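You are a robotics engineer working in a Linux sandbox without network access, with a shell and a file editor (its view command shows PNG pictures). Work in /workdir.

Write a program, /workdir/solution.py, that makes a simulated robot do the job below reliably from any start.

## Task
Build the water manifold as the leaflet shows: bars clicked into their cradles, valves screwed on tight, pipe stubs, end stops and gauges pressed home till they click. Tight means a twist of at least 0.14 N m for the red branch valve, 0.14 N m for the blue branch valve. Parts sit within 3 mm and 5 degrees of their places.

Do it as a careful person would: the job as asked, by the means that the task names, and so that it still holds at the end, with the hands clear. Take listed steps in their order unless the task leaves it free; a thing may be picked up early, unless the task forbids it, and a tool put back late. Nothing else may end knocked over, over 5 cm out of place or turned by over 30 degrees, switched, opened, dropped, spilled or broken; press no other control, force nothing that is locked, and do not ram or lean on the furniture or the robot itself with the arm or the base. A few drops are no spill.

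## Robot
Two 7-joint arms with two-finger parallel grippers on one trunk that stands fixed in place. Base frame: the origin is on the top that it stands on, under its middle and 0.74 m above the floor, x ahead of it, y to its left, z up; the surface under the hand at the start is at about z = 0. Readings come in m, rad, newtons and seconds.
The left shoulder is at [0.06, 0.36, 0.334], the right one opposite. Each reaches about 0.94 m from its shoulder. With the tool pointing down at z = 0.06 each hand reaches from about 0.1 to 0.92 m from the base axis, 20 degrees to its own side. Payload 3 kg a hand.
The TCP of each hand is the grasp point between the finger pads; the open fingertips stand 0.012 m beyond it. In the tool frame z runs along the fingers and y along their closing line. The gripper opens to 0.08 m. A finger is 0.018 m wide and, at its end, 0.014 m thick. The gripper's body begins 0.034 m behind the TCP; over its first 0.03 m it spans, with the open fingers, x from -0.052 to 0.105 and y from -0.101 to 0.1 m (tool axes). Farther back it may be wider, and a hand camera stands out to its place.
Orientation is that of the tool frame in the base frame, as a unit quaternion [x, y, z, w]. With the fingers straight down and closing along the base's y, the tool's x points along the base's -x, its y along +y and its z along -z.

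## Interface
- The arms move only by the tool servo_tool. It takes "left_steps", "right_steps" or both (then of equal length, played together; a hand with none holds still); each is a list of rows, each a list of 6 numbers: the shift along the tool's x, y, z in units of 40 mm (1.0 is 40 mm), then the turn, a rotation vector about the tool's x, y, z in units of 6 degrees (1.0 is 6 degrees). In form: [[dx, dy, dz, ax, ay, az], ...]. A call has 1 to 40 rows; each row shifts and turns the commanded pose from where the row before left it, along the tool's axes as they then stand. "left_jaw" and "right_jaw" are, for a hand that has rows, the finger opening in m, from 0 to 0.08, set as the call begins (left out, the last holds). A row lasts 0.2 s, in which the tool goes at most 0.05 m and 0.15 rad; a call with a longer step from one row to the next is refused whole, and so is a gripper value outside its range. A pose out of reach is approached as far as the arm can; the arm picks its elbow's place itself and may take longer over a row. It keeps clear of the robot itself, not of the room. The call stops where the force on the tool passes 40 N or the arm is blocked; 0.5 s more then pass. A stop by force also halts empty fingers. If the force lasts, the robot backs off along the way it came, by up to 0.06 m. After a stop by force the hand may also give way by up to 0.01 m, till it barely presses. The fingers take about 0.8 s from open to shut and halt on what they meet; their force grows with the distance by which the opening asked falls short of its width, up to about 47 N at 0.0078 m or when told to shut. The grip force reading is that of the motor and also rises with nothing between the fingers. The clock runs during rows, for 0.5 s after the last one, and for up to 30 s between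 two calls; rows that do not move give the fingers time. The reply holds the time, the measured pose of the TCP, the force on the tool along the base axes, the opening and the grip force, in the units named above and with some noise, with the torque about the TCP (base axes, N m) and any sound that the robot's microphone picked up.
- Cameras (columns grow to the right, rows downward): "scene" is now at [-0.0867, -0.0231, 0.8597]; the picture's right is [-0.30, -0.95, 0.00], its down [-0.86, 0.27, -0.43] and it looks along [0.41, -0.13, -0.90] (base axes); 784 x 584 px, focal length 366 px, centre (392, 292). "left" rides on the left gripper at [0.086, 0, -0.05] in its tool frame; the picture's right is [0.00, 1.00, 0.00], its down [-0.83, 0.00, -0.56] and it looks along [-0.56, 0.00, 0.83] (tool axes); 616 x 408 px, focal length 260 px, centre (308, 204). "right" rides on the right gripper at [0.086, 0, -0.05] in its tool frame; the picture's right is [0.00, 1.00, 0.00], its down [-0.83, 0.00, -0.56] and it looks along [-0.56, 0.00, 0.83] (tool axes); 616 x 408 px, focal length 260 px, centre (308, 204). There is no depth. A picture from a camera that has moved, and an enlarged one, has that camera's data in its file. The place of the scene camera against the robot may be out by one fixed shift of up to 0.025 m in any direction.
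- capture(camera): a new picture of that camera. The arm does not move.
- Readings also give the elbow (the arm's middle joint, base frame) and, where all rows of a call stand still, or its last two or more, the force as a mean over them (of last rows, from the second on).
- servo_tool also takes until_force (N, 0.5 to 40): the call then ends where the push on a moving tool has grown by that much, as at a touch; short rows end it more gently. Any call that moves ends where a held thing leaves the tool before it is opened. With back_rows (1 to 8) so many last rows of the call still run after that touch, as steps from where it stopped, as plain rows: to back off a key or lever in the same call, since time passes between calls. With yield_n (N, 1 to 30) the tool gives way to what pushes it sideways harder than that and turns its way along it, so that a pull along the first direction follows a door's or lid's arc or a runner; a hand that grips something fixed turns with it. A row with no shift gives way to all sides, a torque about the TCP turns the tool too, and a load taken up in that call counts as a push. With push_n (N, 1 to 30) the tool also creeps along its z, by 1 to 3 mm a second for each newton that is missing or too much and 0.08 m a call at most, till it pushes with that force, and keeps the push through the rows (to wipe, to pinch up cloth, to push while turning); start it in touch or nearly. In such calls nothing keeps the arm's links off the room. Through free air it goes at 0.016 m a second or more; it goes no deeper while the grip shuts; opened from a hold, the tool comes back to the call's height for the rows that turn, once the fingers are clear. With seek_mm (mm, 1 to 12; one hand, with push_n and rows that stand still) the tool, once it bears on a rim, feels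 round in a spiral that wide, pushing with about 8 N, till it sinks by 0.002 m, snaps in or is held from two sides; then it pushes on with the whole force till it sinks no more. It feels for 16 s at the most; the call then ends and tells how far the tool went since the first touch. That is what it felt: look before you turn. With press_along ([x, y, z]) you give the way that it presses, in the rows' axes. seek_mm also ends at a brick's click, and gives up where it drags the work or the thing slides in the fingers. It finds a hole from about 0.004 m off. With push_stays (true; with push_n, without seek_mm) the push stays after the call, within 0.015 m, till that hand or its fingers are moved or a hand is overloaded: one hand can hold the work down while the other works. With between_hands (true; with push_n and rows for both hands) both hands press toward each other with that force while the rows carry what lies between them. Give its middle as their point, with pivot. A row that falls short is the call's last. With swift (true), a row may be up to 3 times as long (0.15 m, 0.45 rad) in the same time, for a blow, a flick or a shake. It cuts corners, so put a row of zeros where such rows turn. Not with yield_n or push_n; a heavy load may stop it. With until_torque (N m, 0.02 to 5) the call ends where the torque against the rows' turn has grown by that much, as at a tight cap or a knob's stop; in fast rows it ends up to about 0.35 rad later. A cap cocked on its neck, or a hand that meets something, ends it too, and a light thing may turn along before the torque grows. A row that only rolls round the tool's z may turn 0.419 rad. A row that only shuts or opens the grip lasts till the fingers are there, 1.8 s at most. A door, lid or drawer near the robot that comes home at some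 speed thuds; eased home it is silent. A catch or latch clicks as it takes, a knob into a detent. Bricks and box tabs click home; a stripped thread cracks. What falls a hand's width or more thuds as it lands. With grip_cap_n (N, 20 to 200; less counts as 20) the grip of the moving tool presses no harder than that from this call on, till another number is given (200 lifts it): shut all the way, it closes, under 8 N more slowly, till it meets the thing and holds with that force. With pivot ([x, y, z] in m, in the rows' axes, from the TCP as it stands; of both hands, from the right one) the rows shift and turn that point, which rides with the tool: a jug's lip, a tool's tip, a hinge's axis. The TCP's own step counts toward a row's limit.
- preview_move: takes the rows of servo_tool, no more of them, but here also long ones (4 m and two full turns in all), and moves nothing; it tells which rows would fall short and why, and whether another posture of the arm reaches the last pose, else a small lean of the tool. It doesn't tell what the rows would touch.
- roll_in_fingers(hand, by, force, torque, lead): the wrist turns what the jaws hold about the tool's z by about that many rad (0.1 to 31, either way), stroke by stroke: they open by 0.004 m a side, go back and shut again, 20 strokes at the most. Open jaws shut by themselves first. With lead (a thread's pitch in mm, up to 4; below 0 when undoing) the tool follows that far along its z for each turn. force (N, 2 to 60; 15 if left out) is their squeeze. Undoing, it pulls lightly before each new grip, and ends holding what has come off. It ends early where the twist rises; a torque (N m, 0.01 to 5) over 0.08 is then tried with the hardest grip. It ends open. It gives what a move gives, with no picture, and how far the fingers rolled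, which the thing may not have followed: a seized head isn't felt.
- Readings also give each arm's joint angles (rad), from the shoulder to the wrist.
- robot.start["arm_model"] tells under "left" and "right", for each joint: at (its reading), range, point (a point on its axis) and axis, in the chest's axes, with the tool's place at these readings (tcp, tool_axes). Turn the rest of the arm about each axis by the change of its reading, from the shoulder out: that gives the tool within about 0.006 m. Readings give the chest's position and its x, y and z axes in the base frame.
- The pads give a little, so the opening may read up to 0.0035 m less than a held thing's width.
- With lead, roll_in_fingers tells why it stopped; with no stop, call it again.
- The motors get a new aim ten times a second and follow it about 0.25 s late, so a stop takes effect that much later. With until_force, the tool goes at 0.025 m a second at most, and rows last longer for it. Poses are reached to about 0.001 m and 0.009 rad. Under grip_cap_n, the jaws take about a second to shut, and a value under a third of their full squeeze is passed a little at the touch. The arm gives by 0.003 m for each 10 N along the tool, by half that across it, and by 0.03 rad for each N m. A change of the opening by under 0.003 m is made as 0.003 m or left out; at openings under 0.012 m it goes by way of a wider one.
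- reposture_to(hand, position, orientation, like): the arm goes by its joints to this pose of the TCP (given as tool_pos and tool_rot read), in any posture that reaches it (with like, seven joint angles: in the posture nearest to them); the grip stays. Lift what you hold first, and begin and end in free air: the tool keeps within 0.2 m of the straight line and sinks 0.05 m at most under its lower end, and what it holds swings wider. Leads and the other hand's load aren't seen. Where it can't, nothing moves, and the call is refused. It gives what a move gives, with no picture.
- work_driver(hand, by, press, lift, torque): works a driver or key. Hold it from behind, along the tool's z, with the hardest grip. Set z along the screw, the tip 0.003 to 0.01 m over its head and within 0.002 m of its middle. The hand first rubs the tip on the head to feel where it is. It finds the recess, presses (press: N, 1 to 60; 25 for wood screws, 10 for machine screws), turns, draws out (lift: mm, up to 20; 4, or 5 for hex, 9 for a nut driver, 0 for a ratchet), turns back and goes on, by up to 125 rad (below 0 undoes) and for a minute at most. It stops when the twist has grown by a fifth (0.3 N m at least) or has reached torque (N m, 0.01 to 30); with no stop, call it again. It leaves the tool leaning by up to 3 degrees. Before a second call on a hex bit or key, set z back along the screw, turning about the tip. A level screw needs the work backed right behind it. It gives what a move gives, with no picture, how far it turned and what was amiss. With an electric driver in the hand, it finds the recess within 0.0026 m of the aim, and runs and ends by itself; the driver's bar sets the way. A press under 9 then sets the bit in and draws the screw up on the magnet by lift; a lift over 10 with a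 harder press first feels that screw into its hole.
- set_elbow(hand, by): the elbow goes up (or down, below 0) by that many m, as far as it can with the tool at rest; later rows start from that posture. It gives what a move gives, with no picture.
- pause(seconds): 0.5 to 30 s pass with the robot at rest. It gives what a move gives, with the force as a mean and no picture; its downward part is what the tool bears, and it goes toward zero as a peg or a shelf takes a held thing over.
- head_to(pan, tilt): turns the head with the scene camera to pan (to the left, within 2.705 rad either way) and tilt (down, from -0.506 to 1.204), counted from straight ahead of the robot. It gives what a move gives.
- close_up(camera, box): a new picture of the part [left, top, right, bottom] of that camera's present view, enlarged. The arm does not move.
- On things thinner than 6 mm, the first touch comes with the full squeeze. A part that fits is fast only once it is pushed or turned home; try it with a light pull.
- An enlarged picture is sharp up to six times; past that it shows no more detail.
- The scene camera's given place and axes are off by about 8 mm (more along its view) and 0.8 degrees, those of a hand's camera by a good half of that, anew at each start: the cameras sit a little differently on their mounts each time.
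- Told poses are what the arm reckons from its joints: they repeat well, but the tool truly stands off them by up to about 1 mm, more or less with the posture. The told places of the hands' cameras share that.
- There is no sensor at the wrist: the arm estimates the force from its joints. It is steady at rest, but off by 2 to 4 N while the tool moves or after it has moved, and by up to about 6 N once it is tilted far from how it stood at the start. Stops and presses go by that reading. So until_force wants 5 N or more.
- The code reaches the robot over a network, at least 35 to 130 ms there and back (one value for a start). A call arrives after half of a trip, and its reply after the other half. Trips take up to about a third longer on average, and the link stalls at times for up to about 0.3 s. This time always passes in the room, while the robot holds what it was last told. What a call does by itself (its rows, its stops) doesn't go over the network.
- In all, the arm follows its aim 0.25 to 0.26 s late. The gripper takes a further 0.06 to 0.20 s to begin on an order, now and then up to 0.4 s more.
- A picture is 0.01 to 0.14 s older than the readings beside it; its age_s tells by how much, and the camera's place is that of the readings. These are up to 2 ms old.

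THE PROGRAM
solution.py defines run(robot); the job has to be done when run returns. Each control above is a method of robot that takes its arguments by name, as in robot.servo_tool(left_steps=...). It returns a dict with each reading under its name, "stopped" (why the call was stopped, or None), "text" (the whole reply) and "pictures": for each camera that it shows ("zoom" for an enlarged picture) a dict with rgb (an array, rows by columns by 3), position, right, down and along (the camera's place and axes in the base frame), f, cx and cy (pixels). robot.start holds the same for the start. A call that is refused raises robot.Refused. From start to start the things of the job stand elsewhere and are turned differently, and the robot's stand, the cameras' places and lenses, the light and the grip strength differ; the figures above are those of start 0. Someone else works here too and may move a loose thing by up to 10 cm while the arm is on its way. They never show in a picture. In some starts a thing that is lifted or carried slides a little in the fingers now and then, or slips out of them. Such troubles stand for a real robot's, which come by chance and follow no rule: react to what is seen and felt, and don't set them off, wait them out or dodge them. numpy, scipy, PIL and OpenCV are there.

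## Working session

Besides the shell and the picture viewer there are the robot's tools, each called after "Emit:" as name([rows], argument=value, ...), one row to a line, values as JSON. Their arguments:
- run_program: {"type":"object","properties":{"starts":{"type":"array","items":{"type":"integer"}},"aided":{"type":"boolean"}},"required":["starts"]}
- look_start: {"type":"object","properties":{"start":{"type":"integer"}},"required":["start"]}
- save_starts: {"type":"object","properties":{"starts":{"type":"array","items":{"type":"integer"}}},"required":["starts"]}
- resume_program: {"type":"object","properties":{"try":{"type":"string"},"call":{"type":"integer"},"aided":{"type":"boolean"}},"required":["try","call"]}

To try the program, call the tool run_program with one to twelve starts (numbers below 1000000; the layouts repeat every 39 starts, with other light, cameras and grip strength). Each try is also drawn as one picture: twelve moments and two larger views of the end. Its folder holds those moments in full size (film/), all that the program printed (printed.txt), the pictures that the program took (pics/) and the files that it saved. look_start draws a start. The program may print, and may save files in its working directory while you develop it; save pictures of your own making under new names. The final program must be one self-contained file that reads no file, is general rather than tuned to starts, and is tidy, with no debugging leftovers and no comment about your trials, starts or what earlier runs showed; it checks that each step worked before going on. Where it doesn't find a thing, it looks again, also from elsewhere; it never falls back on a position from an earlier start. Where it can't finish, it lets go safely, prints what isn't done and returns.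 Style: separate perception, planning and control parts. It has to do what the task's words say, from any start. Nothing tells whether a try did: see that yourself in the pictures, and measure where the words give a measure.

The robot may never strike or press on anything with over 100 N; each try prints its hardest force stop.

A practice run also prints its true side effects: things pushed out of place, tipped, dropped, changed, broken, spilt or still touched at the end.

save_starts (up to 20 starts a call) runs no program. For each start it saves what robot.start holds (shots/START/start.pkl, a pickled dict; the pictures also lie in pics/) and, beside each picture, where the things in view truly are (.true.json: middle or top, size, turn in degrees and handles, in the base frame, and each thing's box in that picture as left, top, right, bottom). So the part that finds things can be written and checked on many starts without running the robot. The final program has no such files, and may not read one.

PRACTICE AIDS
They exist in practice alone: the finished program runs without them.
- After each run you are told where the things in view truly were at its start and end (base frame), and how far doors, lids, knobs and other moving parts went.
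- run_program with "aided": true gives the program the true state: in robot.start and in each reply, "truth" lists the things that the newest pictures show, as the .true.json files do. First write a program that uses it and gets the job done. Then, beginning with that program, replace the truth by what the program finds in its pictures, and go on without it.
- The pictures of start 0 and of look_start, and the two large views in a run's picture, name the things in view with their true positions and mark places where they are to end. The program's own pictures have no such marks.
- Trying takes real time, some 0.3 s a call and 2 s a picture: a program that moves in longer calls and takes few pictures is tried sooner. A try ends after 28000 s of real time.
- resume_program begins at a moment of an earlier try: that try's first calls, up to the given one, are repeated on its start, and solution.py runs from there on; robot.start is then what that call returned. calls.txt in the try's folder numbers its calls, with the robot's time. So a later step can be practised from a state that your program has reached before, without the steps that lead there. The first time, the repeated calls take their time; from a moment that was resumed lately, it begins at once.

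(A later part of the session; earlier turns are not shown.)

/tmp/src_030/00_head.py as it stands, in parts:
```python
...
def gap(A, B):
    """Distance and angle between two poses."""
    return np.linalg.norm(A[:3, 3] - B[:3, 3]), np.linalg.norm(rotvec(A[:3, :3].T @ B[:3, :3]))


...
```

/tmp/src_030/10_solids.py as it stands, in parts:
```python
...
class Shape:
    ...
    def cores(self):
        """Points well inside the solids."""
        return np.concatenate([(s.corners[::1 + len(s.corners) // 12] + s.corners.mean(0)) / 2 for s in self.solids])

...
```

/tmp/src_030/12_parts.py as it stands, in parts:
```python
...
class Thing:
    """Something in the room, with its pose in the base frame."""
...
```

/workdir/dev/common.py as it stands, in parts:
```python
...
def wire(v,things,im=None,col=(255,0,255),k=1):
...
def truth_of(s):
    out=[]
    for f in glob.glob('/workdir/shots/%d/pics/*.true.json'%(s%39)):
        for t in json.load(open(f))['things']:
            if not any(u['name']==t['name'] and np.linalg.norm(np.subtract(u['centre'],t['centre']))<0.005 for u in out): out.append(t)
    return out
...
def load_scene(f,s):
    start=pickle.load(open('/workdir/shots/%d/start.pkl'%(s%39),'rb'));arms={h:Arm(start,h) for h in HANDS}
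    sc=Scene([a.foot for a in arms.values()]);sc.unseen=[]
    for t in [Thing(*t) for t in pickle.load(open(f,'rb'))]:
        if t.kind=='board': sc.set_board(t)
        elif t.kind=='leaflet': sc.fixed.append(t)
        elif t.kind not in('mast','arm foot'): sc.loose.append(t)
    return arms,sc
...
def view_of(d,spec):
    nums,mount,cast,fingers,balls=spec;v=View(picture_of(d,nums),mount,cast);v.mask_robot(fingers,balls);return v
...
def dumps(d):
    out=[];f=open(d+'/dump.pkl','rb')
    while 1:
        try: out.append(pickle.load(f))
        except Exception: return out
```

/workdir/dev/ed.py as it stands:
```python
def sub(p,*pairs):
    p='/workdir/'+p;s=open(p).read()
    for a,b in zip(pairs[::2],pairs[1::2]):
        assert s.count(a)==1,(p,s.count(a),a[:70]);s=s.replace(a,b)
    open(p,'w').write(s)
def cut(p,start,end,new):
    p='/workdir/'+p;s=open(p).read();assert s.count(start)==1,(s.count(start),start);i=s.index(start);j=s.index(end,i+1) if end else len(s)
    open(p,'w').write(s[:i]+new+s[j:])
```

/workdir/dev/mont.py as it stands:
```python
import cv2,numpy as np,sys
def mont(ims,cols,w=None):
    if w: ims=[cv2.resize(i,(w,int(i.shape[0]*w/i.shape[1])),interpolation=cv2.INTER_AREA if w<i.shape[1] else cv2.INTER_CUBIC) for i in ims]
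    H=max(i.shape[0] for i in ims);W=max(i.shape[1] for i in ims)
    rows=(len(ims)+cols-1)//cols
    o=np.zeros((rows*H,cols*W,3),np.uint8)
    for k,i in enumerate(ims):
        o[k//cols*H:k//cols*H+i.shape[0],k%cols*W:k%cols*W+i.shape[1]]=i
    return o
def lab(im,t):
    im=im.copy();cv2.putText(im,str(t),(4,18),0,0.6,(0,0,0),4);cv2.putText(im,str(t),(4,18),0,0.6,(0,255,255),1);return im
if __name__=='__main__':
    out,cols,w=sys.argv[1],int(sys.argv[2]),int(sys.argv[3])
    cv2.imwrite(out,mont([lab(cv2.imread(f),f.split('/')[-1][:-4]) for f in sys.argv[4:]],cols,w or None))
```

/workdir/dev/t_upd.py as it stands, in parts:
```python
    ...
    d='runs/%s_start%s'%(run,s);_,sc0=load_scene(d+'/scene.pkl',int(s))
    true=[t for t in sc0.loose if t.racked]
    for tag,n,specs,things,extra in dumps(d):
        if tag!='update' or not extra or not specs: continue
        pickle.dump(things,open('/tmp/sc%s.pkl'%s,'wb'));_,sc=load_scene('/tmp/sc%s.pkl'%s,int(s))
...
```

```bash
cd /workdir/dev; python3 p1.py; cd ..; (timeout 560 python3 dev/t_upd.py 030 0 1 2 3 > /tmp/u1.txt 2>&1 &  timeout 560 python3 dev/t_upd.py 030 6 9 12 13 19 26 > /tmp/u2.txt 2>&1; wait); cat /tmp/u1.txt /tmp/u2.txt | cut -c1-230
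```

```text
0 1175 1 [('-', 'red long stub', [403.0, 101.0, 55.0])]
0 1188 2 [('+', 'end stop', [557.0, 338.0, 12.0]), ('+', 'end stop', [486.0, 366.0, 12.0])]
0 1510 1 [('+', 'red short stub', [416.0, 242.0, 35.0]), ('+', 'red short stub', [446.0, 229.0, 8.0]), ('+', 'red long stub', [454.0, 230.0, 8.0]), ('-', 'red long stub', [374.0, 218.0, 55.0])]
0 1743 1 [('-', 'blue long stub', [422.0, -419.0, 55.0])]
0 1890 1 [('-', 'blue long stub', [421.0, -479.0, 55.0]), ('-', 'blue long stub', [423.0, -419.0, 55.0])]
1 128 1 [('-', 'blue short stub', [339.0, -445.0, 40.0]), ('-', 'blue short stub', [331.0, -505.0, 40.0])]
1 157 1 [('-', 'blue long stub', [324.0, -564.0, 55.0]), ('-', 'blue short stub', [339.0, -445.0, 40.0]), ('-', 'blue short stub', [331.0, -505.0, 40.0])]
1 201 1 [('-', 'blue long stub', [324.0, -564.0, 55.0]), ('-', 'blue short stub', [339.0, -445.0, 40.0]), ('-', 'blue short stub', [331.0, -505.0, 40.0])]
1 321 1 [('-', 'blue long stub', [324.0, -564.0, 55.0]), ('-', 'blue short stub', [339.0, -445.0, 40.0]), ('-', 'blue short stub', [331.0, -505.0, 40.0])]
1 434 1 [('-', 'red long stub', [421.0, 63.0, 55.0])]
1 963 1 [('-', 'red long stub', [421.0, 64.0, 55.0])]
2 284 1 [('-', 'red long stub', [386.0, 116.0, 55.0])]
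2 300 3 [('-', 'red long stub', [380.0, 176.0, 55.0]), ('-', 'red long stub', [385.0, 116.0, 55.0])]
2 794 1 [('+', 'blue long stub', [389.0, -369.0, 55.0])]
2 1667 1 [('-', 'red long stub', [379.0, 177.0, 55.0])]
2 1679 3 [('+', 'red long stub', [384.0, 118.0, 55.0]), ('+', 'red short stub', [379.0, 178.0, 40.0])]
2 1697 1 [('-', 'red long stub', [378.0, 178.0, 55.0])]
2 1709 3 [('+', 'red short stub', [379.0, 178.0, 40.0]), ('+', 'red long stub', [384.0, 118.0, 55.0])]
2 1733 1 [('-', 'red long stub', [374.0, 238.0, 55.0])]
2 1745 3 [('-', 'red long stub', [374.0, 238.0, 55.0]), ('-', 'red long stub', [379.0, 178.0, 55.0])]
2 1763 1 [('-', 'red long stub', [378.0, 179.0, 55.0])]
2 1775 3 [('-', 'red long stub', [378.0, 178.0, 55.0])]
2 1801 1 [('-', 'red long stub', [379.0, 177.0, 55.0])]
2 1813 3 [('+', 'red short stub', [379.0, 178.0, 40.0]), ('-', 'red long stub', [379.0, 178.0, 55.0])]
2 1837 1 [('+', 'red long stub', [379.0, 178.0, 55.0]), ('-', 'red long stub', [374.0, 238.0, 55.0])]
2 1849 3 [('-', 'red long stub', [379.0, 178.0, 55.0])]
2 1867 1 [('-', 'red long stub', [378.0, 179.0, 55.0])]
2 1879 3 [('-', 'red long stub', [379.0, 178.0, 55.0])]
2 1905 1 [('+', 'red short stub', [379.0, 178.0, 40.0])]
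2 1917 3 [('+', 'red short stub', [379.0, 178.0, 40.0]), ('+', 'red short stub', [374.0, 238.0, 40.0])]
2 1941 1 [('+', 'red long stub', [379.0, 178.0, 55.0]), ('-', 'red long stub', [374.0, 238.0, 55.0])]
2 1953 3 [('+', 'red long stub', [384.0, 118.0, 55.0]), ('-', 'red long stub', [379.0, 178.0, 55.0])]
2 1971 1 [('-', 'red long stub', [378.0, 179.0, 55.0])]
2 1983 3 [('+', 'red short stub', [379.0, 178.0, 40.0]), ('+', 'red long stub', [384.0, 119.0, 55.0])]
2 2021 3 [('+', 'red short stub', [379.0, 178.0, 40.0])]
2 2045 1 [('-', 'red long stub', [374.0, 238.0, 55.0])]
2 2057 3 [('-', 'red long stub', [379.0, 178.0, 55.0])]
2 2075 1 [('-', 'red long stub', [378.0, 178.0, 55.0])]
2 2087 3 [('+', 'red long stub', [384.0, 119.0, 55.0])]
2 2125 3 [('+', 'red long stub', [384.0, 119.0, 55.0]), ('+', 'red short stub', [379.0, 178.0, 40.0]), ('+', 'red short stub', [374.0, 238.0, 40.0])]
2 2132 1 [('-', 'blue long stub', [396.0, -309.0, 55.0])]
2 2283 1 [('-', 'blue long stub', [397.0, -309.0, 55.0])]
3 137 1 [('+', 'blue bar', [186.0, -763.0, 20.0]), ('-', 'blue long stub', [388.0, -607.0, 55.0]), ('-', 'blue long stub', [382.0, -666.0, 55.0])]
3 150 3 [('-', 'blue long stub', [388.0, -607.0, 55.0]), ('-', 'blue long stub', [382.0, -666.0, 55.0])]
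3 253 1 [('-', 'blue long stub', [394.0, -547.0, 55.0]), ('-', 'blue long stub', [388.0, -607.0, 55.0])]
3 270 1 [('+', 'blue valve', [237.0, -506.0, 14.0]), ('-', 'blue valve', [305.0, -550.0, 14.0]), ('-', 'blue long stub', [394.0, -547.0, 55.0]), ('-', 'blue long stub', [388.0, -607.0, 55.0]), ('-', 'blue long stub', [382.0, -666.
3 1172 1 [('-', 'red long stub', [397.0, 158.0, 55.0])]
3 1647 1 [('-', 'blue long stub', [394.0, -547.0, 55.0]), ('-', 'blue long stub', [388.0, -607.0, 55.0])]
3 1654 1 [('-', 'blue long stub', [394.0, -547.0, 55.0]), ('-', 'blue long stub', [388.0, -607.0, 55.0]), ('-', 'blue long stub', [382.0, -666.0, 55.0])]
3 1666 3 [('-', 'blue long stub', [393.0, -546.0, 55.0]), ('-', 'blue long stub', [387.0, -606.0, 55.0])]
3 1670 1 [('-', 'blue long stub', [394.0, -547.0, 55.0]), ('-', 'blue long stub', [388.0, -607.0, 55.0])]
3 1673 1 [('-', 'blue long stub', [394.0, -547.0, 55.0]), ('-', 'blue long stub', [388.0, -607.0, 55.0])]
70 52
6 164 1 [('+', 'blue bar', [291.0, -649.0, 20.0]), ('-', 'blue valve', [304.0, -673.0, 14.0]), ('-', 'blue valve', [341.0, -734.0, 14.0]), ('-', 'end stop', [383.0, -802.0, 12.0]), ('-', 'end stop', [242.0, -563.0, 12.0]), ('-', '
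6 785 1 [('+', 'blue valve', [370.0, -638.0, 17.0]), ('-', 'blue long stub', [406.0, -493.0, 55.0])]
6 1245 1 [('+', 'red valve', [271.0, 291.0, 14.0]), ('-', 'red long stub', [381.0, 154.0, 55.0]), ('-', 'red long stub', [382.0, 214.0, 55.0])]
6 1266 1 [('+', 'red valve', [466.0, 339.0, 14.0]), ('-', 'red long stub', [380.0, 154.0, 55.0]), ('-', 'red long stub', [381.0, 214.0, 55.0])]
6 1310 1 [('+', 'red valve', [524.0, 407.0, 14.0]), ('-', 'red long stub', [381.0, 214.0, 55.0])]
6 1322 3 [('-', 'red long stub', [381.0, 214.0, 55.0])]
6 1766 1 [('-', 'blue long stub', [406.0, -372.0, 55.0]), ('-', 'blue long stub', [406.0, -432.0, 55.0])]
9 370 1 [('+', 'blue valve', [229.0, -771.0, 14.0]), ('-', 'end stop', [225.0, -792.0, 12.0]), ('-', 'blue long stub', [317.0, -631.0, 55.0]), ('-', 'blue long stub', [334.0, -573.0, 55.0])]
9 642 1 [('+', 'gauge', [480.0, -370.0, 20.0]), ('-', 'blue long stub', [349.0, -515.0, 55.0])]
9 654 3 [('-', 'blue long stub', [349.0, -515.0, 55.0])]
9 1426 1 [('+', 'red valve', [287.0, 98.0, 14.0]), ('-', 'end stop', [291.0, 119.0, 12.0]), ('-', 'red long stub', [395.0, 29.0, 55.0]), ('-', 'red long stub', [396.0, 89.0, 55.0])]
9 1438 3 [('-', 'red long stub', [395.0, 29.0, 55.0]), ('-', 'red long stub', [396.0, 89.0, 55.0])]
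9 1667 1 [('-', 'blue long stub', [335.0, -573.0, 55.0]), ('-', 'blue long stub', [351.0, -515.0, 55.0])]
9 1670 1 [('-', 'blue long stub', [335.0, -573.0, 55.0]), ('-', 'blue long stub', [350.0, -515.0, 55.0])]
12 215 1 [('-', 'red long stub', [395.0, 221.0, 55.0])]
19 164 1 [('+', 'blue bar', [446.0, 616.0, 20.0]), ('-', 'red long stub', [397.0, 422.0, 55.0])]
19 232 1 [('-', 'end stop', [361.0, 271.0, 12.0]), ('-', 'red long stub', [413.0, 303.0, 55.0]), ('-', 'red long stub', [406.0, 363.0, 55.0])]
19 915 1 [('-', 'red long stub', [413.0, 303.0, 55.0])]
19 951 1 [('-', 'red long stub', [412.0, 304.0, 55.0])]
19 1303 1 [('-', 'red long stub', [411.0, 304.0, 55.0])]
26 191 1 [('+', 'red bar', [87.0, 47.0, 20.0]), ('-', 'red long stub', [253.0, 94.0, 55.0]), ('-', 'red long stub', [279.0, 148.0, 55.0])]
26 218 1 [('+', 'red bar', [87.0, 47.0, 20.0]), ('-', 'red long stub', [254.0, 94.0, 55.0]), ('-', 'red long stub', [280.0, 148.0, 55.0])]
26 234 3 [('-', 'red long stub', [253.0, 94.0, 55.0]), ('-', 'red long stub', [278.0, 149.0, 55.0])]
26 261 1 [('+', 'red bar', [87.0, 47.0, 20.0]), ('-', 'red long stub', [255.0, 93.0, 55.0]), ('-', 'red long stub', [280.0, 148.0, 55.0])]
26 288 1 [('+', 'red bar', [87.0, 47.0, 20.0]), ('-', 'red long stub', [255.0, 93.0, 55.0]), ('-', 'red long stub', [280.0, 148.0, 55.0])]
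26 316 1 [('+', 'red bar', [87.0, 47.0, 20.0]), ('-', 'red long stub', [255.0, 94.0, 55.0]), ('-', 'red long stub', [280.0, 148.0, 55.0])]
26 332 3 [('-', 'red long stub', [253.0, 94.0, 55.0]), ('-', 'red long stub', [279.0, 149.0, 55.0])]
26 359 1 [('+', 'red bar', [87.0, 47.0, 20.0]), ('-', 'red long stub', [255.0, 94.0, 55.0]), ('-', 'red long stub', [280.0, 148.0, 55.0])]
26 387 1 [('+', 'red bar', [87.0, 47.0, 20.0]), ('-', 'red long stub', [255.0, 93.0, 55.0]), ('-', 'red long stub', [280.0, 148.0, 55.0])]
26 415 1 [('+', 'red bar', [87.0, 47.0, 20.0]), ('-', 'red long stub', [255.0, 93.0, 55.0]), ('-', 'red long stub', [280.0, 148.0, 55.0])]
26 443 1 [('+', 'red bar', [87.0, 47.0, 20.0]), ('-', 'red long stub', [255.0, 93.0, 55.0]), ('-', 'red long stub', [280.0, 148.0, 55.0])]
26 459 3 [('-', 'red long stub', [253.0, 94.0, 55.0]), ('-', 'red long stub', [278.0, 149.0, 55.0])]
26 486 1 [('+', 'red bar', [87.0, 47.0, 20.0]), ('-', 'red long stub', [255.0, 93.0, 55.0]), ('-', 'red long stub', [280.0, 148.0, 55.0])]
26 514 1 [('+', 'red bar', [87.0, 47.0, 20.0]), ('-', 'red long stub', [255.0, 93.0, 55.0]), ('-', 'red long stub', [280.0, 148.0, 55.0])]
26 542 1 [('+', 'red bar', [87.0, 47.0, 20.0]), ('-', 'red long stub', [255.0, 94.0, 55.0]), ('-', 'red long stub', [280.0, 148.0, 55.0])]
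26 570 1 [('+', 'red bar', [87.0, 47.0, 20.0]), ('-', 'red long stub', [255.0, 93.0, 55.0]), ('-', 'red long stub', [280.0, 148.0, 55.0])]
26 598 1 [('+', 'red bar', [87.0, 47.0, 20.0]), ('-', 'red long stub', [255.0, 94.0, 55.0]), ('-', 'red long stub', [280.0, 148.0, 55.0])]
45 37
```

```bash
cd /workdir; cat > /tmp/a.py <<'E'
import sys;sys.path.insert(0,'/workdir/dev')
from common import *
for s in (0,1,2,3,6,9,12,13,19,26):
    _,sc=load_scene('runs/030_start%d/scene.pkl'%s,s)
    print(s,[(str(t),(t.middle*1e3).round().tolist()) for t in sc.loose if t.racked])
    print('   T',[(t['name'],t['centre']) for t in truth_of(s) if 'stub' in t['name'] and 'holder' not in t['name']])
E
python3 /tmp/a.py; grep -h survey runs/030_start*/log.txt | cut -c1-200
```

```text
0 [('red short stub', [389.0, 160.0, 40.0]), ('red long stub', [374.0, 218.0, 55.0]), ('red long stub', [389.0, 160.0, 55.0]), ('red short stub', [403.0, 101.0, 40.0]), ('red long stub', [403.0, 101.0, 55.0]), ('blue long stub', [420.0, -539.0, 55.0]), ('blue short stub', [423.0, -419.0, 40.0]), ('blue short stub', [422.0, -479.0, 40.0]), ('blue long stub', [422.0, -479.0, 55.0]), ('blue long stub', [423.0, -419.0, 55.0])]
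   T [('long red pipe stub', [0.374, 0.219, 0.055]), ('short red pipe stub', [0.388, 0.16, 0.04]), ('short red pipe stub', [0.402, 0.102, 0.04]), ('short blue pipe stub', [0.423, -0.42, 0.04]), ('short blue pipe stub', [0.422, -0.48, 0.04])]
1 [('blue long stub', [324.0, -564.0, 55.0]), ('blue short stub', [339.0, -445.0, 40.0]), ('blue short stub', [331.0, -505.0, 40.0]), ('red short stub', [423.0, 4.0, 40.0]), ('red long stub', [418.0, 124.0, 55.0]), ('red short stub', [420.0, 64.0, 40.0]), ('red long stub', [423.0, 4.0, 55.0]), ('red long stub', [420.0, 64.0, 55.0])]
   T [('long red pipe stub', [0.417, 0.123, 0.055]), ('short red pipe stub', [0.419, 0.063, 0.04]), ('short red pipe stub', [0.421, 0.003, 0.04]), ('short blue pipe stub', [0.34, -0.445, 0.04]), ('short blue pipe stub', [0.333, -0.504, 0.04])]
2 [('red long stub', [374.0, 238.0, 55.0]), ('red short stub', [379.0, 178.0, 40.0]), ('red long stub', [379.0, 178.0, 55.0]), ('red short stub', [384.0, 118.0, 40.0]), ('red long stub', [384.0, 118.0, 55.0]), ('blue long stub', [380.0, -428.0, 55.0]), ('blue short stub', [396.0, -309.0, 40.0]), ('blue short stub', [388.0, -369.0, 40.0]), ('blue long stub', [396.0, -309.0, 55.0])]
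   T [('long red pipe stub', [0.374, 0.237, 0.055]), ('short red pipe stub', [0.379, 0.177, 0.04]), ('short red pipe stub', [0.384, 0.117, 0.04]), ('short blue pipe stub', [0.396, -0.309, 0.04]), ('short blue pipe stub', [0.387, -0.368, 0.04])]
3 [('red short stub', [403.0, 38.0, 40.0]), ('red long stub', [397.0, 158.0, 55.0]), ('red long stub', [403.0, 38.0, 55.0]), ('red short stub', [400.0, 98.0, 40.0]), ('red long stub', [400.0, 98.0, 55.0]), ('blue short stub', [394.0, -547.0, 40.0]), ('blue short stub', [388.0, -607.0, 40.0]), ('blue long stub', [394.0, -547.0, 55.0]), ('blue long stub', [388.0, -607.0, 55.0]), ('blue long stub', [382.0, -666.0, 55.0])]
   T [('long red pipe stub', [0.396, 0.157, 0.055]), ('short red pipe stub', [0.399, 0.098, 0.04]), ('short red pipe stub', [0.402, 0.038, 0.04]), ('short blue pipe stub', [0.393, -0.547, 0.04]), ('short blue pipe stub', [0.387, -0.607, 0.04])]
6 [('blue long stub', [406.0, -493.0, 55.0]), ('blue short stub', [406.0, -373.0, 40.0]), ('blue short stub', [406.0, -433.0, 40.0]), ('blue long stub', [406.0, -373.0, 55.0]), ('blue long stub', [406.0, -433.0, 55.0]), ('red short stub', [378.0, 156.0, 40.0]), ('red long stub', [378.0, 156.0, 55.0]), ('red short stub', [378.0, 216.0, 40.0]), ('red long stub', [379.0, 276.0, 55.0]), ('red long stub', [378.0, 216.0, 55.0])]
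   T [('long red pipe stub', [0.38, 0.276, 0.055]), ('short red pipe stub', [0.379, 0.216, 0.04]), ('short red pipe stub', [0.378, 0.156, 0.04]), ('short blue pipe stub', [0.406, -0.373, 0.04]), ('short blue pipe stub', [0.406, -0.433, 0.04])]
9 [('blue long stub', [317.0, -631.0, 55.0]), ('blue short stub', [333.0, -573.0, 40.0]), ('blue short stub', [349.0, -515.0, 40.0]), ('blue long stub', [333.0, -573.0, 55.0]), ('blue long stub', [349.0, -515.0, 55.0]), ('red long stub', [397.0, 150.0, 55.0]), ('red short stub', [395.0, 30.0, 40.0]), ('red long stub', [395.0, 30.0, 55.0]), ('red short stub', [396.0, 90.0, 40.0]), ('red long stub', [396.0, 90.0, 55.0])]
   T [('long red pipe stub', [0.397, 0.15, 0.055]), ('short red pipe stub', [0.396, 0.09, 0.04]), ('short red pipe stub', [0.396, 0.03, 0.04]), ('short blue pipe stub', [0.349, -0.514, 0.04]), ('short blue pipe stub', [0.334, -0.572, 0.04])]
12 [('red short stub', [407.0, 162.0, 40.0]), ('red short stub', [420.0, 103.0, 40.0]), ('red long stub', [407.0, 162.0, 55.0]), ('red long stub', [395.0, 221.0, 55.0]), ('red long stub', [420.0, 103.0, 55.0]), ('blue long stub', [393.0, -496.0, 55.0]), ('blue short stub', [360.0, -381.0, 40.0]), ('blue short stub', [377.0, -438.0, 40.0])]
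   T [('long red pipe stub', [0.394, 0.22, 0.055]), ('short red pipe stub', [0.406, 0.162, 0.04]), ('short red pipe stub', [0.419, 0.103, 0.04]), ('short blue pipe stub', [0.359, -0.381, 0.04]), ('short blue pipe stub', [0.375, -0.438, 0.04])]
13 [('red short stub', [407.0, 10.0, 40.0]), ('red long stub', [360.0, 120.0, 55.0]), ('red short stub', [383.0, 65.0, 40.0]), ('red long stub', [407.0, 10.0, 55.0]), ('red long stub', [383.0, 65.0, 55.0]), ('blue long stub', [339.0, -599.0, 55.0]), ('blue short stub', [362.0, -481.0, 40.0]), ('blue short stub', [350.0, -540.0, 40.0]), ('blue long stub', [362.0, -481.0, 55.0]), ('blue long stub', [350.0, -540.0, 55.0])]
   T [('long red pipe stub', [0.36, 0.118, 0.055]), ('short red pipe stub', [0.384, 0.063, 0.04]), ('short red pipe stub', [0.407, 0.008, 0.04]), ('short blue pipe stub', [0.361, -0.483, 0.04]), ('short blue pipe stub', [0.35, -0.542, 0.04])]
19 [('red long stub', [397.0, 422.0, 55.0]), ('red short stub', [404.0, 362.0, 40.0]), ('red short stub', [411.0, 303.0, 40.0]), ('red long stub', [411.0, 303.0, 55.0]), ('red long stub', [404.0, 362.0, 55.0]), ('blue long stub', [409.0, -309.0, 55.0]), ('blue short stub', [397.0, -189.0, 40.0]), ('blue short stub', [403.0, -249.0, 40.0]), ('blue long stub', [397.0, -189.0, 55.0])]
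   T [('long red pipe stub', [0.396, 0.423, 0.055]), ('short red pipe stub', [0.403, 0.363, 0.04]), ('short red pipe stub', [0.41, 0.303, 0.04]), ('short blue pipe stub', [0.397, -0.189, 0.04]), ('short blue pipe stub', [0.403, -0.249, 0.04])]
26 [('red short stub', [252.0, 95.0, 40.0]), ('red short stub', [277.0, 150.0, 40.0]), ('red long stub', [302.0, 204.0, 55.0]), ('red long stub', [252.0, 95.0, 55.0]), ('red long stub', [277.0, 150.0, 55.0]), ('blue short stub', [334.0, -467.0, 40.0]), ('blue long stub', [311.0, -585.0, 55.0]), ('blue short stub', [323.0, -526.0, 40.0])]
   T [('long red pipe stub', [0.301, 0.202, 0.055]), ('short red pipe stub', [0.275, 0.148, 0.04]), ('short red pipe stub', [0.25, 0.094, 0.04]), ('short blue pipe stub', [0.331, -0.467, 0.04]), ('short blue pipe stub', [0.32, -0.525, 0.04])]
  88.6 #95 survey 26 missing {} board [314.0, -149.4, -0.2] [([-3.7, -2.9, 1.9], [0.5, -0.1, 0.0]), ([-0.7, -2.1, 3.0], [-0.2, 0.1, -0.2])]
  94.4 #96 survey 24 missing {} board [313.2, -250.9, 0.7] [([-0.2, 3.1, -5.8], [0.0, 0.1, 0.4]), ([1.7, 3.9, 8.6], [-0.1, -0.4, -0.3])]
  84.8 #93 survey 24 missing {} board [316.0, -150.4, 0.1] [([-4.3, 5.0, 2.4], [-0.2, 0.5, 0.2]), ([-3.2, 0.8, 0.0], [-0.3, -0.7, 0.1])]
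  92.0 #97 survey 26 missing {} board [315.3, -251.7, -0.1] [([-1.6, 0.5, -9.8], [0.1, -0.1, -0.0]), ([-1.8, 0.9, -5.5], [-0.3, -0.0, 0.0])]
  97.8 #92 survey 29 missing {('valve', 3): 2, ('bar', 4): 1, ('valve', 4): 3, ('short stub', 4): 1, ('long stub', 4): 1} board [455.8, 573.8, -0.1] [([-0.6, -0.4, -0.7], [0.3, -0.0, 0.4]), ([0.5, 0.2
 101.6 #103 survey 25 missing {} board [314.8, 50.7, 0.3] [([1.4, -3.6, -7.4], [0.3, -0.3, 0.1]), ([-3.2, 1.3, -4.2], [0.0, -0.4, 0.2])]
 103.0 #103 survey 25 missing {} board [315.3, -100.6, -0.3] [([-3.0, 1.9, 1.1], [-0.3, -0.1, 0.1]), ([-3.9, -0.9, 5.2], [-0.4, 0.1, 0.5])]
  71.3 #84 survey 24 missing {} board [266.9, -199.4, -0.8] [([-4.0, -0.9, -9.2], [-0.0, -0.1, -0.2]), ([-6.2, 2.9, 4.8], [-0.4, 0.2, 0.5])]
  83.2 #93 survey 26 missing {} board [314.8, -248.8, -1.0] [([0.1, -0.0, -4.1], [-0.3, 0.3, -0.0]), ([2.2, -1.7, 4.0], [-0.3, 0.1, -0.3])]
  91.9 #85 survey 29 missing {('gauge', 5): 2, ('bar', 3): 1, ('bar', 4): 1, ('valve', 4): 3, ('long stub', 4): 1} board [487.9, 568.1, -0.0] [([-0.4, -0.1, -0.9], [0.2, -0.1, 0.2]), ([-1.7, 0.5, -1.4
  86.9 #95 survey 26 missing {} board [314.4, -148.9, -0.5] [([2.1, -0.9, -7.4], [0.2, -0.3, 0.5]), ([-3.3, 1.1, 5.4], [-0.3, -0.1, 0.7])]
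  81.0 #89 survey 28 missing {} board [315.1, -250.7, -0.8] [([4.6, -3.6, -6.2], [0.1, 0.0, 0.3]), ([0.8, 5.2, 5.2], [-0.1, -0.1, 0.1])]
```

```bash
cd /workdir; python3 - <<'E'
import sys;sys.path.insert(0,'dev')
from ed import *
sub('src/10_solids.py','''        return np.concatenate([(s.corners[::1 + len(s.corners) // 12] + s.corners.mean(0)) / 2 for s in self.solids])''',
'''        return np.concatenate([0.3 * s.corners[::1 + len(s.corners) // 12] + 0.7 * s.corners.mean(0) for s in self.solids])''')
sub('dev/t_upd.py','''    true=[t for t in sc0.loose if t.racked]
''','''    true=[t for t in sc0.loose if t.racked]
    true=[t for t in true if t.kind=='short stub' or not any(u.kind=='short stub' and gap(u.pose,t.pose)[0]<.01 for u in true)]
''')
E
(timeout 560 python3 dev/t_upd.py 030 0 1 2 3 > /tmp/u1.txt 2>&1 &  timeout 560 python3 dev/t_upd.py 030 6 9 12 13 19 26 > /tmp/u2.txt 2>&1; wait); cat /tmp/u1.txt /tmp/u2.txt | cut -c1-230
```

```text
0 1188 2 [('+', 'end stop', [557.0, 338.0, 12.0]), ('+', 'end stop', [486.0, 366.0, 12.0])]
3 137 1 [('+', 'blue bar', [186.0, -763.0, 20.0])]
3 270 1 [('+', 'blue valve', [237.0, -506.0, 14.0]), ('-', 'blue valve', [305.0, -550.0, 14.0])]
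70 3
6 164 1 [('+', 'blue bar', [291.0, -649.0, 20.0]), ('-', 'blue valve', [304.0, -673.0, 14.0]), ('-', 'blue valve', [341.0, -734.0, 14.0]), ('-', 'end stop', [383.0, -802.0, 12.0]), ('-', 'end stop', [242.0, -563.0, 12.0]), ('-', '
6 785 1 [('+', 'blue valve', [370.0, -638.0, 17.0])]
6 1245 1 [('+', 'red valve', [271.0, 291.0, 14.0])]
6 1266 1 [('+', 'red valve', [466.0, 339.0, 14.0])]
6 1310 1 [('+', 'red valve', [524.0, 407.0, 14.0])]
9 370 1 [('+', 'blue valve', [229.0, -771.0, 14.0]), ('-', 'end stop', [225.0, -792.0, 12.0])]
9 642 1 [('+', 'gauge', [480.0, -370.0, 20.0])]
9 1426 1 [('+', 'red valve', [287.0, 98.0, 14.0]), ('-', 'end stop', [291.0, 119.0, 12.0])]
9 1667 1 [('-', 'blue short stub', [335.0, -573.0, 40.0])]
19 164 1 [('+', 'blue bar', [446.0, 616.0, 20.0])]
19 232 1 [('-', 'end stop', [361.0, 271.0, 12.0])]
26 191 1 [('+', 'red bar', [87.0, 47.0, 20.0])]
26 218 1 [('+', 'red bar', [87.0, 47.0, 20.0])]
26 261 1 [('+', 'red bar', [87.0, 47.0, 20.0])]
26 288 1 [('+', 'red bar', [87.0, 47.0, 20.0])]
26 316 1 [('+', 'red bar', [87.0, 47.0, 20.0])]
26 359 1 [('+', 'red bar', [87.0, 47.0, 20.0])]
26 387 1 [('+', 'red bar', [87.0, 47.0, 20.0])]
26 415 1 [('+', 'red bar', [87.0, 47.0, 20.0])]
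26 443 1 [('+', 'red bar', [87.0, 47.0, 20.0])]
26 486 1 [('+', 'red bar', [87.0, 47.0, 20.0])]
26 514 1 [('+', 'red bar', [87.0, 47.0, 20.0])]
26 542 1 [('+', 'red bar', [87.0, 47.0, 20.0])]
26 570 1 [('+', 'red bar', [87.0, 47.0, 20.0])]
26 598 1 [('+', 'red bar', [87.0, 47.0, 20.0])]
45 25
```

```bash
cd /workdir; grep -n -A3 -B3 '#232 ' runs/030_start19/log.txt | cut -c1-220; grep -n -B12 -A2 '#1667 ' runs/030_start9/log.txt | cut -c1-220; cat > /tmp/a.py <<'E'
import sys;sys.path.insert(0,'/workdir/dev')
from common import *
ims=[]
for s,N in ((19,232),(9,1667)):
    d='runs/030_start%d'%s
    for tag,n,specs,things,extra in dumps(d):
        if n==N and tag=='update':
            v=view_of(d,specs[0]);ims.append(wire(v,[Thing(*t) for t in things if t[0] not in('mast','arm foot','leaflet')]))
cv2.imwrite('v/a.png',np.hstack(ims))
E
python3 /tmp/a.py
```

```text
31- 285.2 #215   approach ([-2.1, -0.4, 0.0], [0.0, 0.0, -0.0])
32- 292.6 #222 SETBACK left the fingers missed the red bar
33- 293.5 #223 LOOK_OVER [241.5, 423.2, 86.5]
34: 301.8 #232   update new [] gone [('red long stub', [404.1, 362.4, 55.0]), ('red long stub', [411.0, 302.8, 55.0]), ('red long stub', [404.1, 362.4, 55.0]), ('end stop', [360.7, 271.3, 12.5])]
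35: 301.8 #232 PLAN red bar 10s right mount red bar [236.3, 366.1, 20.0] w 20.0 lean [30.0, 29.9] to [267.4, 50.8, 64.8] cost 15.7
36- 325.1 #240   approach ([0.8, 1.1, 0.4], [0.1, 0.0, -0.3])
37- 337.9 #250   hold 0.53 [1.1, 0.3, -0.8] [0.1, -1.4, -0.3]
38- 337.9 #250   took w 0.0195 47.0
293-3641.9 #1627   valve 0.82 [0.1, -0.6, 3.3] [0.0, -0.0, 44.8]
294-3650.4 #1633   valve 0.84 [0.1, 1.0, 2.0] [-0.0, -0.0, 3.9]
295-3657.8 #1638     roll_ the twist at the wrist rose to the torque asked for heard None pos [269.1, -171.6, 109.7] F [-0.2, 0.9, -1.1] w 0.0357 rolled 0.035 2 M [0.09, 0.09, 0.17]
296-3671.3 #1640     roll_ the twist at the wrist rose to the torque asked for heard None pos [268.9, -171.2, 109.5] F [0.0, 0.8, -0.5] w 0.0357 rolled 0.0 2 M [0.05, 0.13, 0.08]
297-3685.0 #1642     roll_ the twist at the wrist rose to the torque asked for heard None pos [269.1, -171.3, 109.4] F [-1.3, 0.7, -1.1] w 0.0357 rolled 0.0 2 M [-0.04, -0.13, 0.17]
298-3698.3 #1644     roll_ the twist at the wrist rose to the torque asked for heard None pos [269.2, -171.5, 109.3] F [-1.4, -0.6, 0.3] w 0.0357 rolled 0.0 2 M [0.04, -0.01, 0.16]
299-3711.4 #1646     roll_ the twist at the wrist rose to the torque asked for heard None pos [269.4, -171.7, 109.2] F [-1.9, 0.6, -0.2] w 0.0357 rolled 0.0 2 M [0.0, -0.01, 0.11]
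300-3724.7 #1648     roll_ the twist at the wrist rose to the torque asked for heard None pos [269.5, -171.8, 109.2] F [-0.7, 0.4, -0.8] w 0.0357 rolled 0.0 2 M [0.12, 0.08, -0.05]
301-3737.8 #1650     roll_ the twist at the wrist rose to the torque asked for heard None pos [269.7, -172.3, 108.9] F [0.0, 0.6, 0.2] w 0.0357 rolled 0.0 2 M [0.14, 0.07, 0.15]
302-3751.1 #1652     roll_ the twist at the wrist rose to the torque asked for heard None pos [269.7, -172.4, 108.8] F [-0.4, 1.0, 0.5] w 0.0357 rolled 0.0 2 M [0.06, 0.01, 0.07]
303-3766.5 #1657   valve 0.83 [0.1, 1.1, 1.7] [-0.0, -0.0, 3.5]
304-3766.5 #1657 PLAN blue short stub 1s right mount blue short stub [348.8, -514.5, 39.5] w 16.0 lean [0.0, 0.2] to [362.4, -170.4, 145.0] cost 3.4
305:3784.1 #1667   update new [] gone [('blue long stub', [333.4, -573.5, 55.0])]
306:3784.1 #1667   approach None
307:3784.1 #1667 PLAN blue short stub 1s right mount blue short stub [350.6, -515.8, 40.0] w 16.0 lean [0.0, 0.1] to [362.4, -170.4, 145.0] cost 3.0
308-3788.0 #1670   update new [] gone [('blue short stub', [333.4, -573.5, 40.0])]
309-3788.0 #1670   approach ([0.2, 0.2, 0.0], [0.0, 0.0, -0.0])Traceback (most recent call last):
  File "/tmp/a.py", line 9, in <module>
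    cv2.imwrite('v/a.png',np.hstack(ims))
                          ~~~~~~~~~^^^^^
    return _nx.concatenate(arrs, 1, dtype=dtype, casting=casting)
           ~~~~~~~~~~~~~~~^^^^^^^^^^^^^^^^^^^^^^^^^^^^^^^^^^^^^^^
ValueError: all the input array dimensions except for the concatenation axis must match exactly, but along dimension 0, the array at index 0 has size 816 and the array at index 1 has size 408
```

View /workdir/v/a.png

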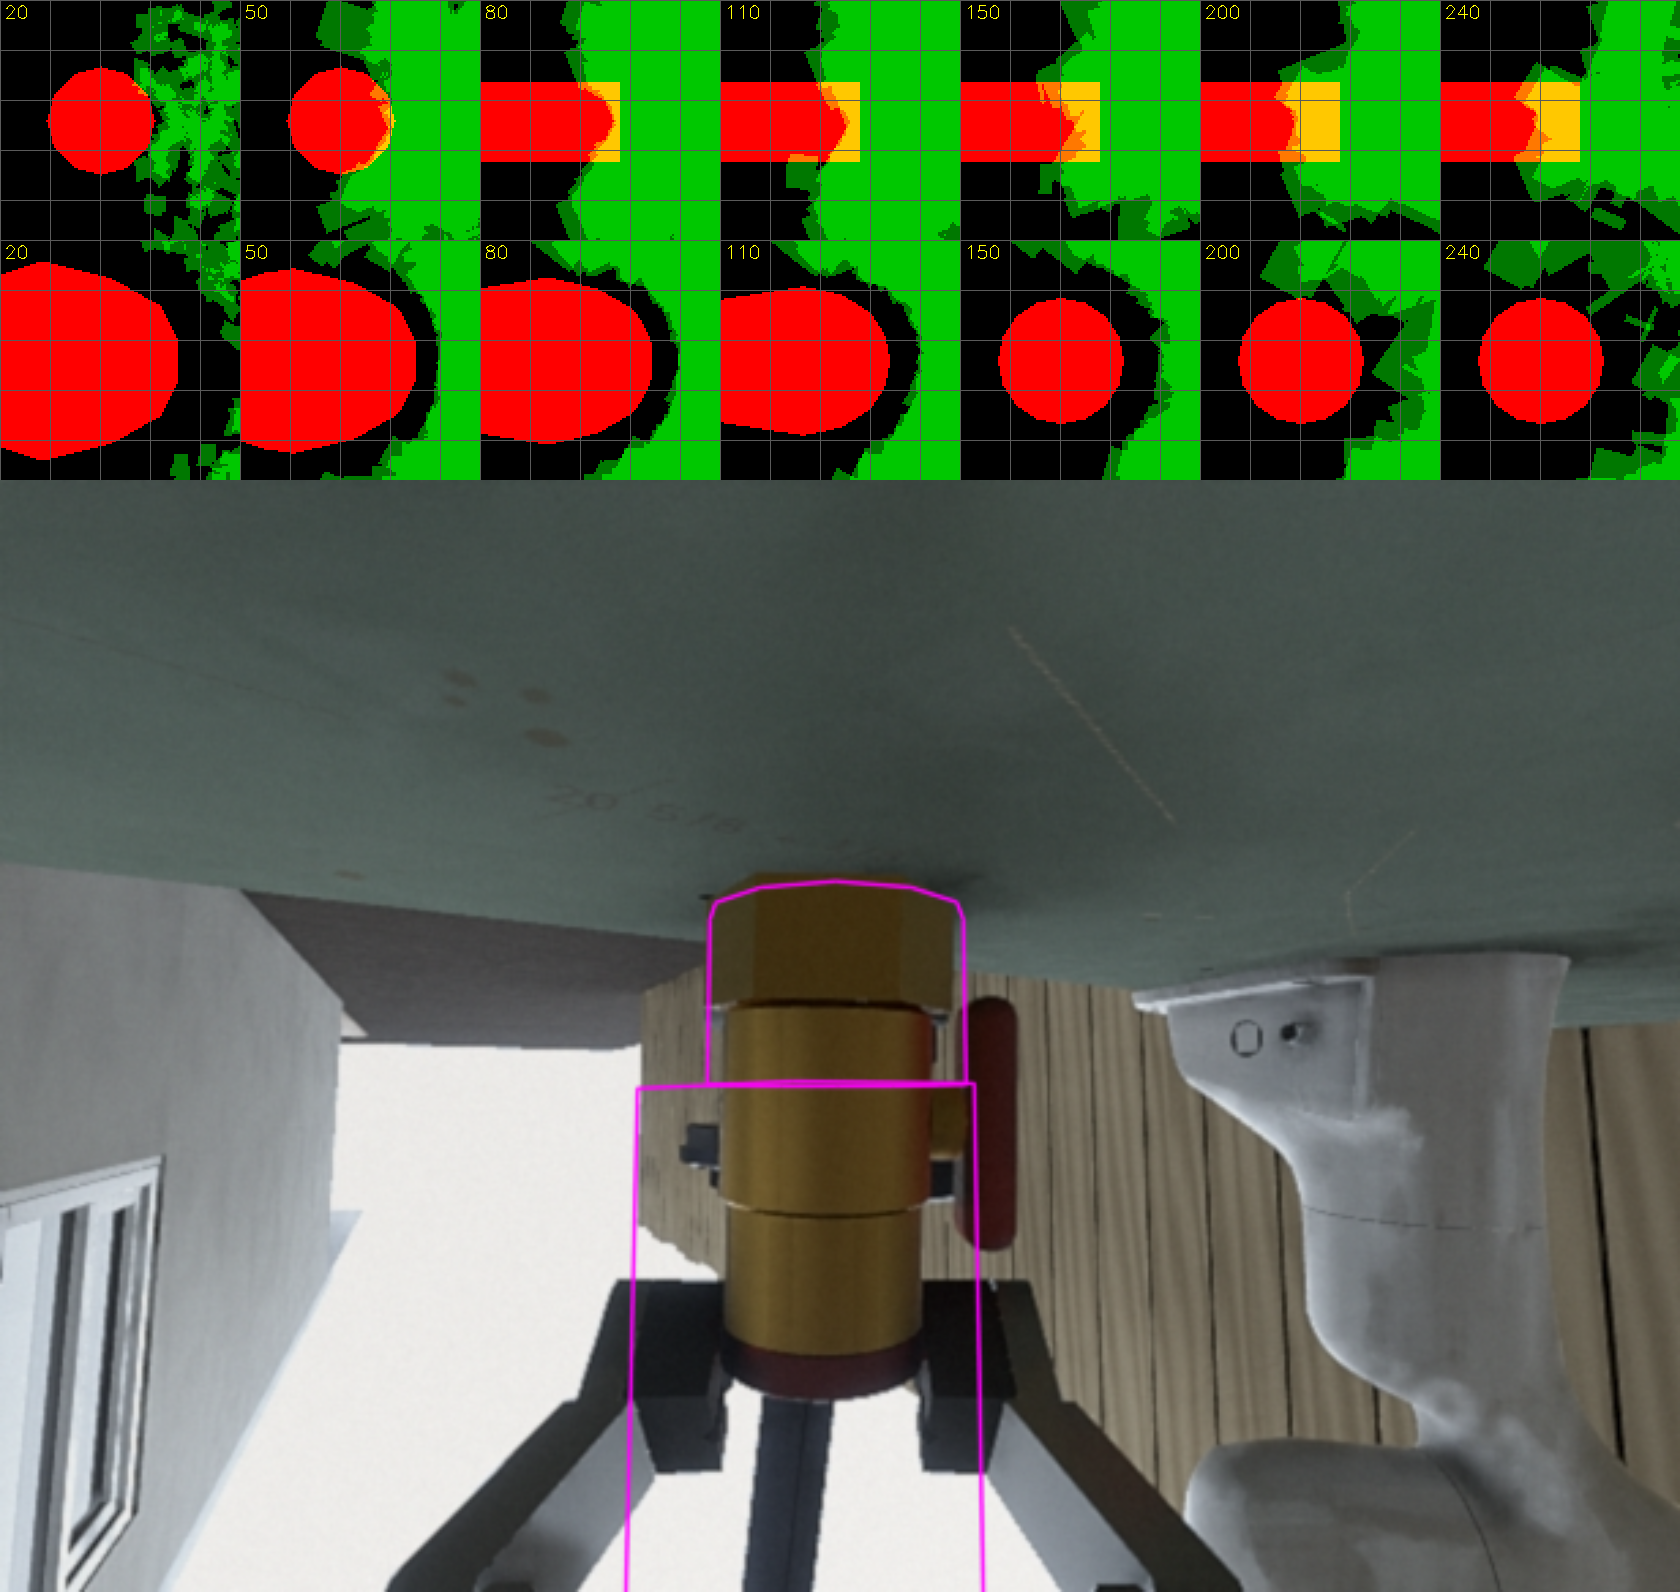

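```bash
cd /workdir; sed -i 's/np.hstack(ims)/np.hstack([cv2.resize(i,(770,510)) for i in ims])/' /tmp/a.py; python3 /tmp/a.py
```

```text
(no output)
```

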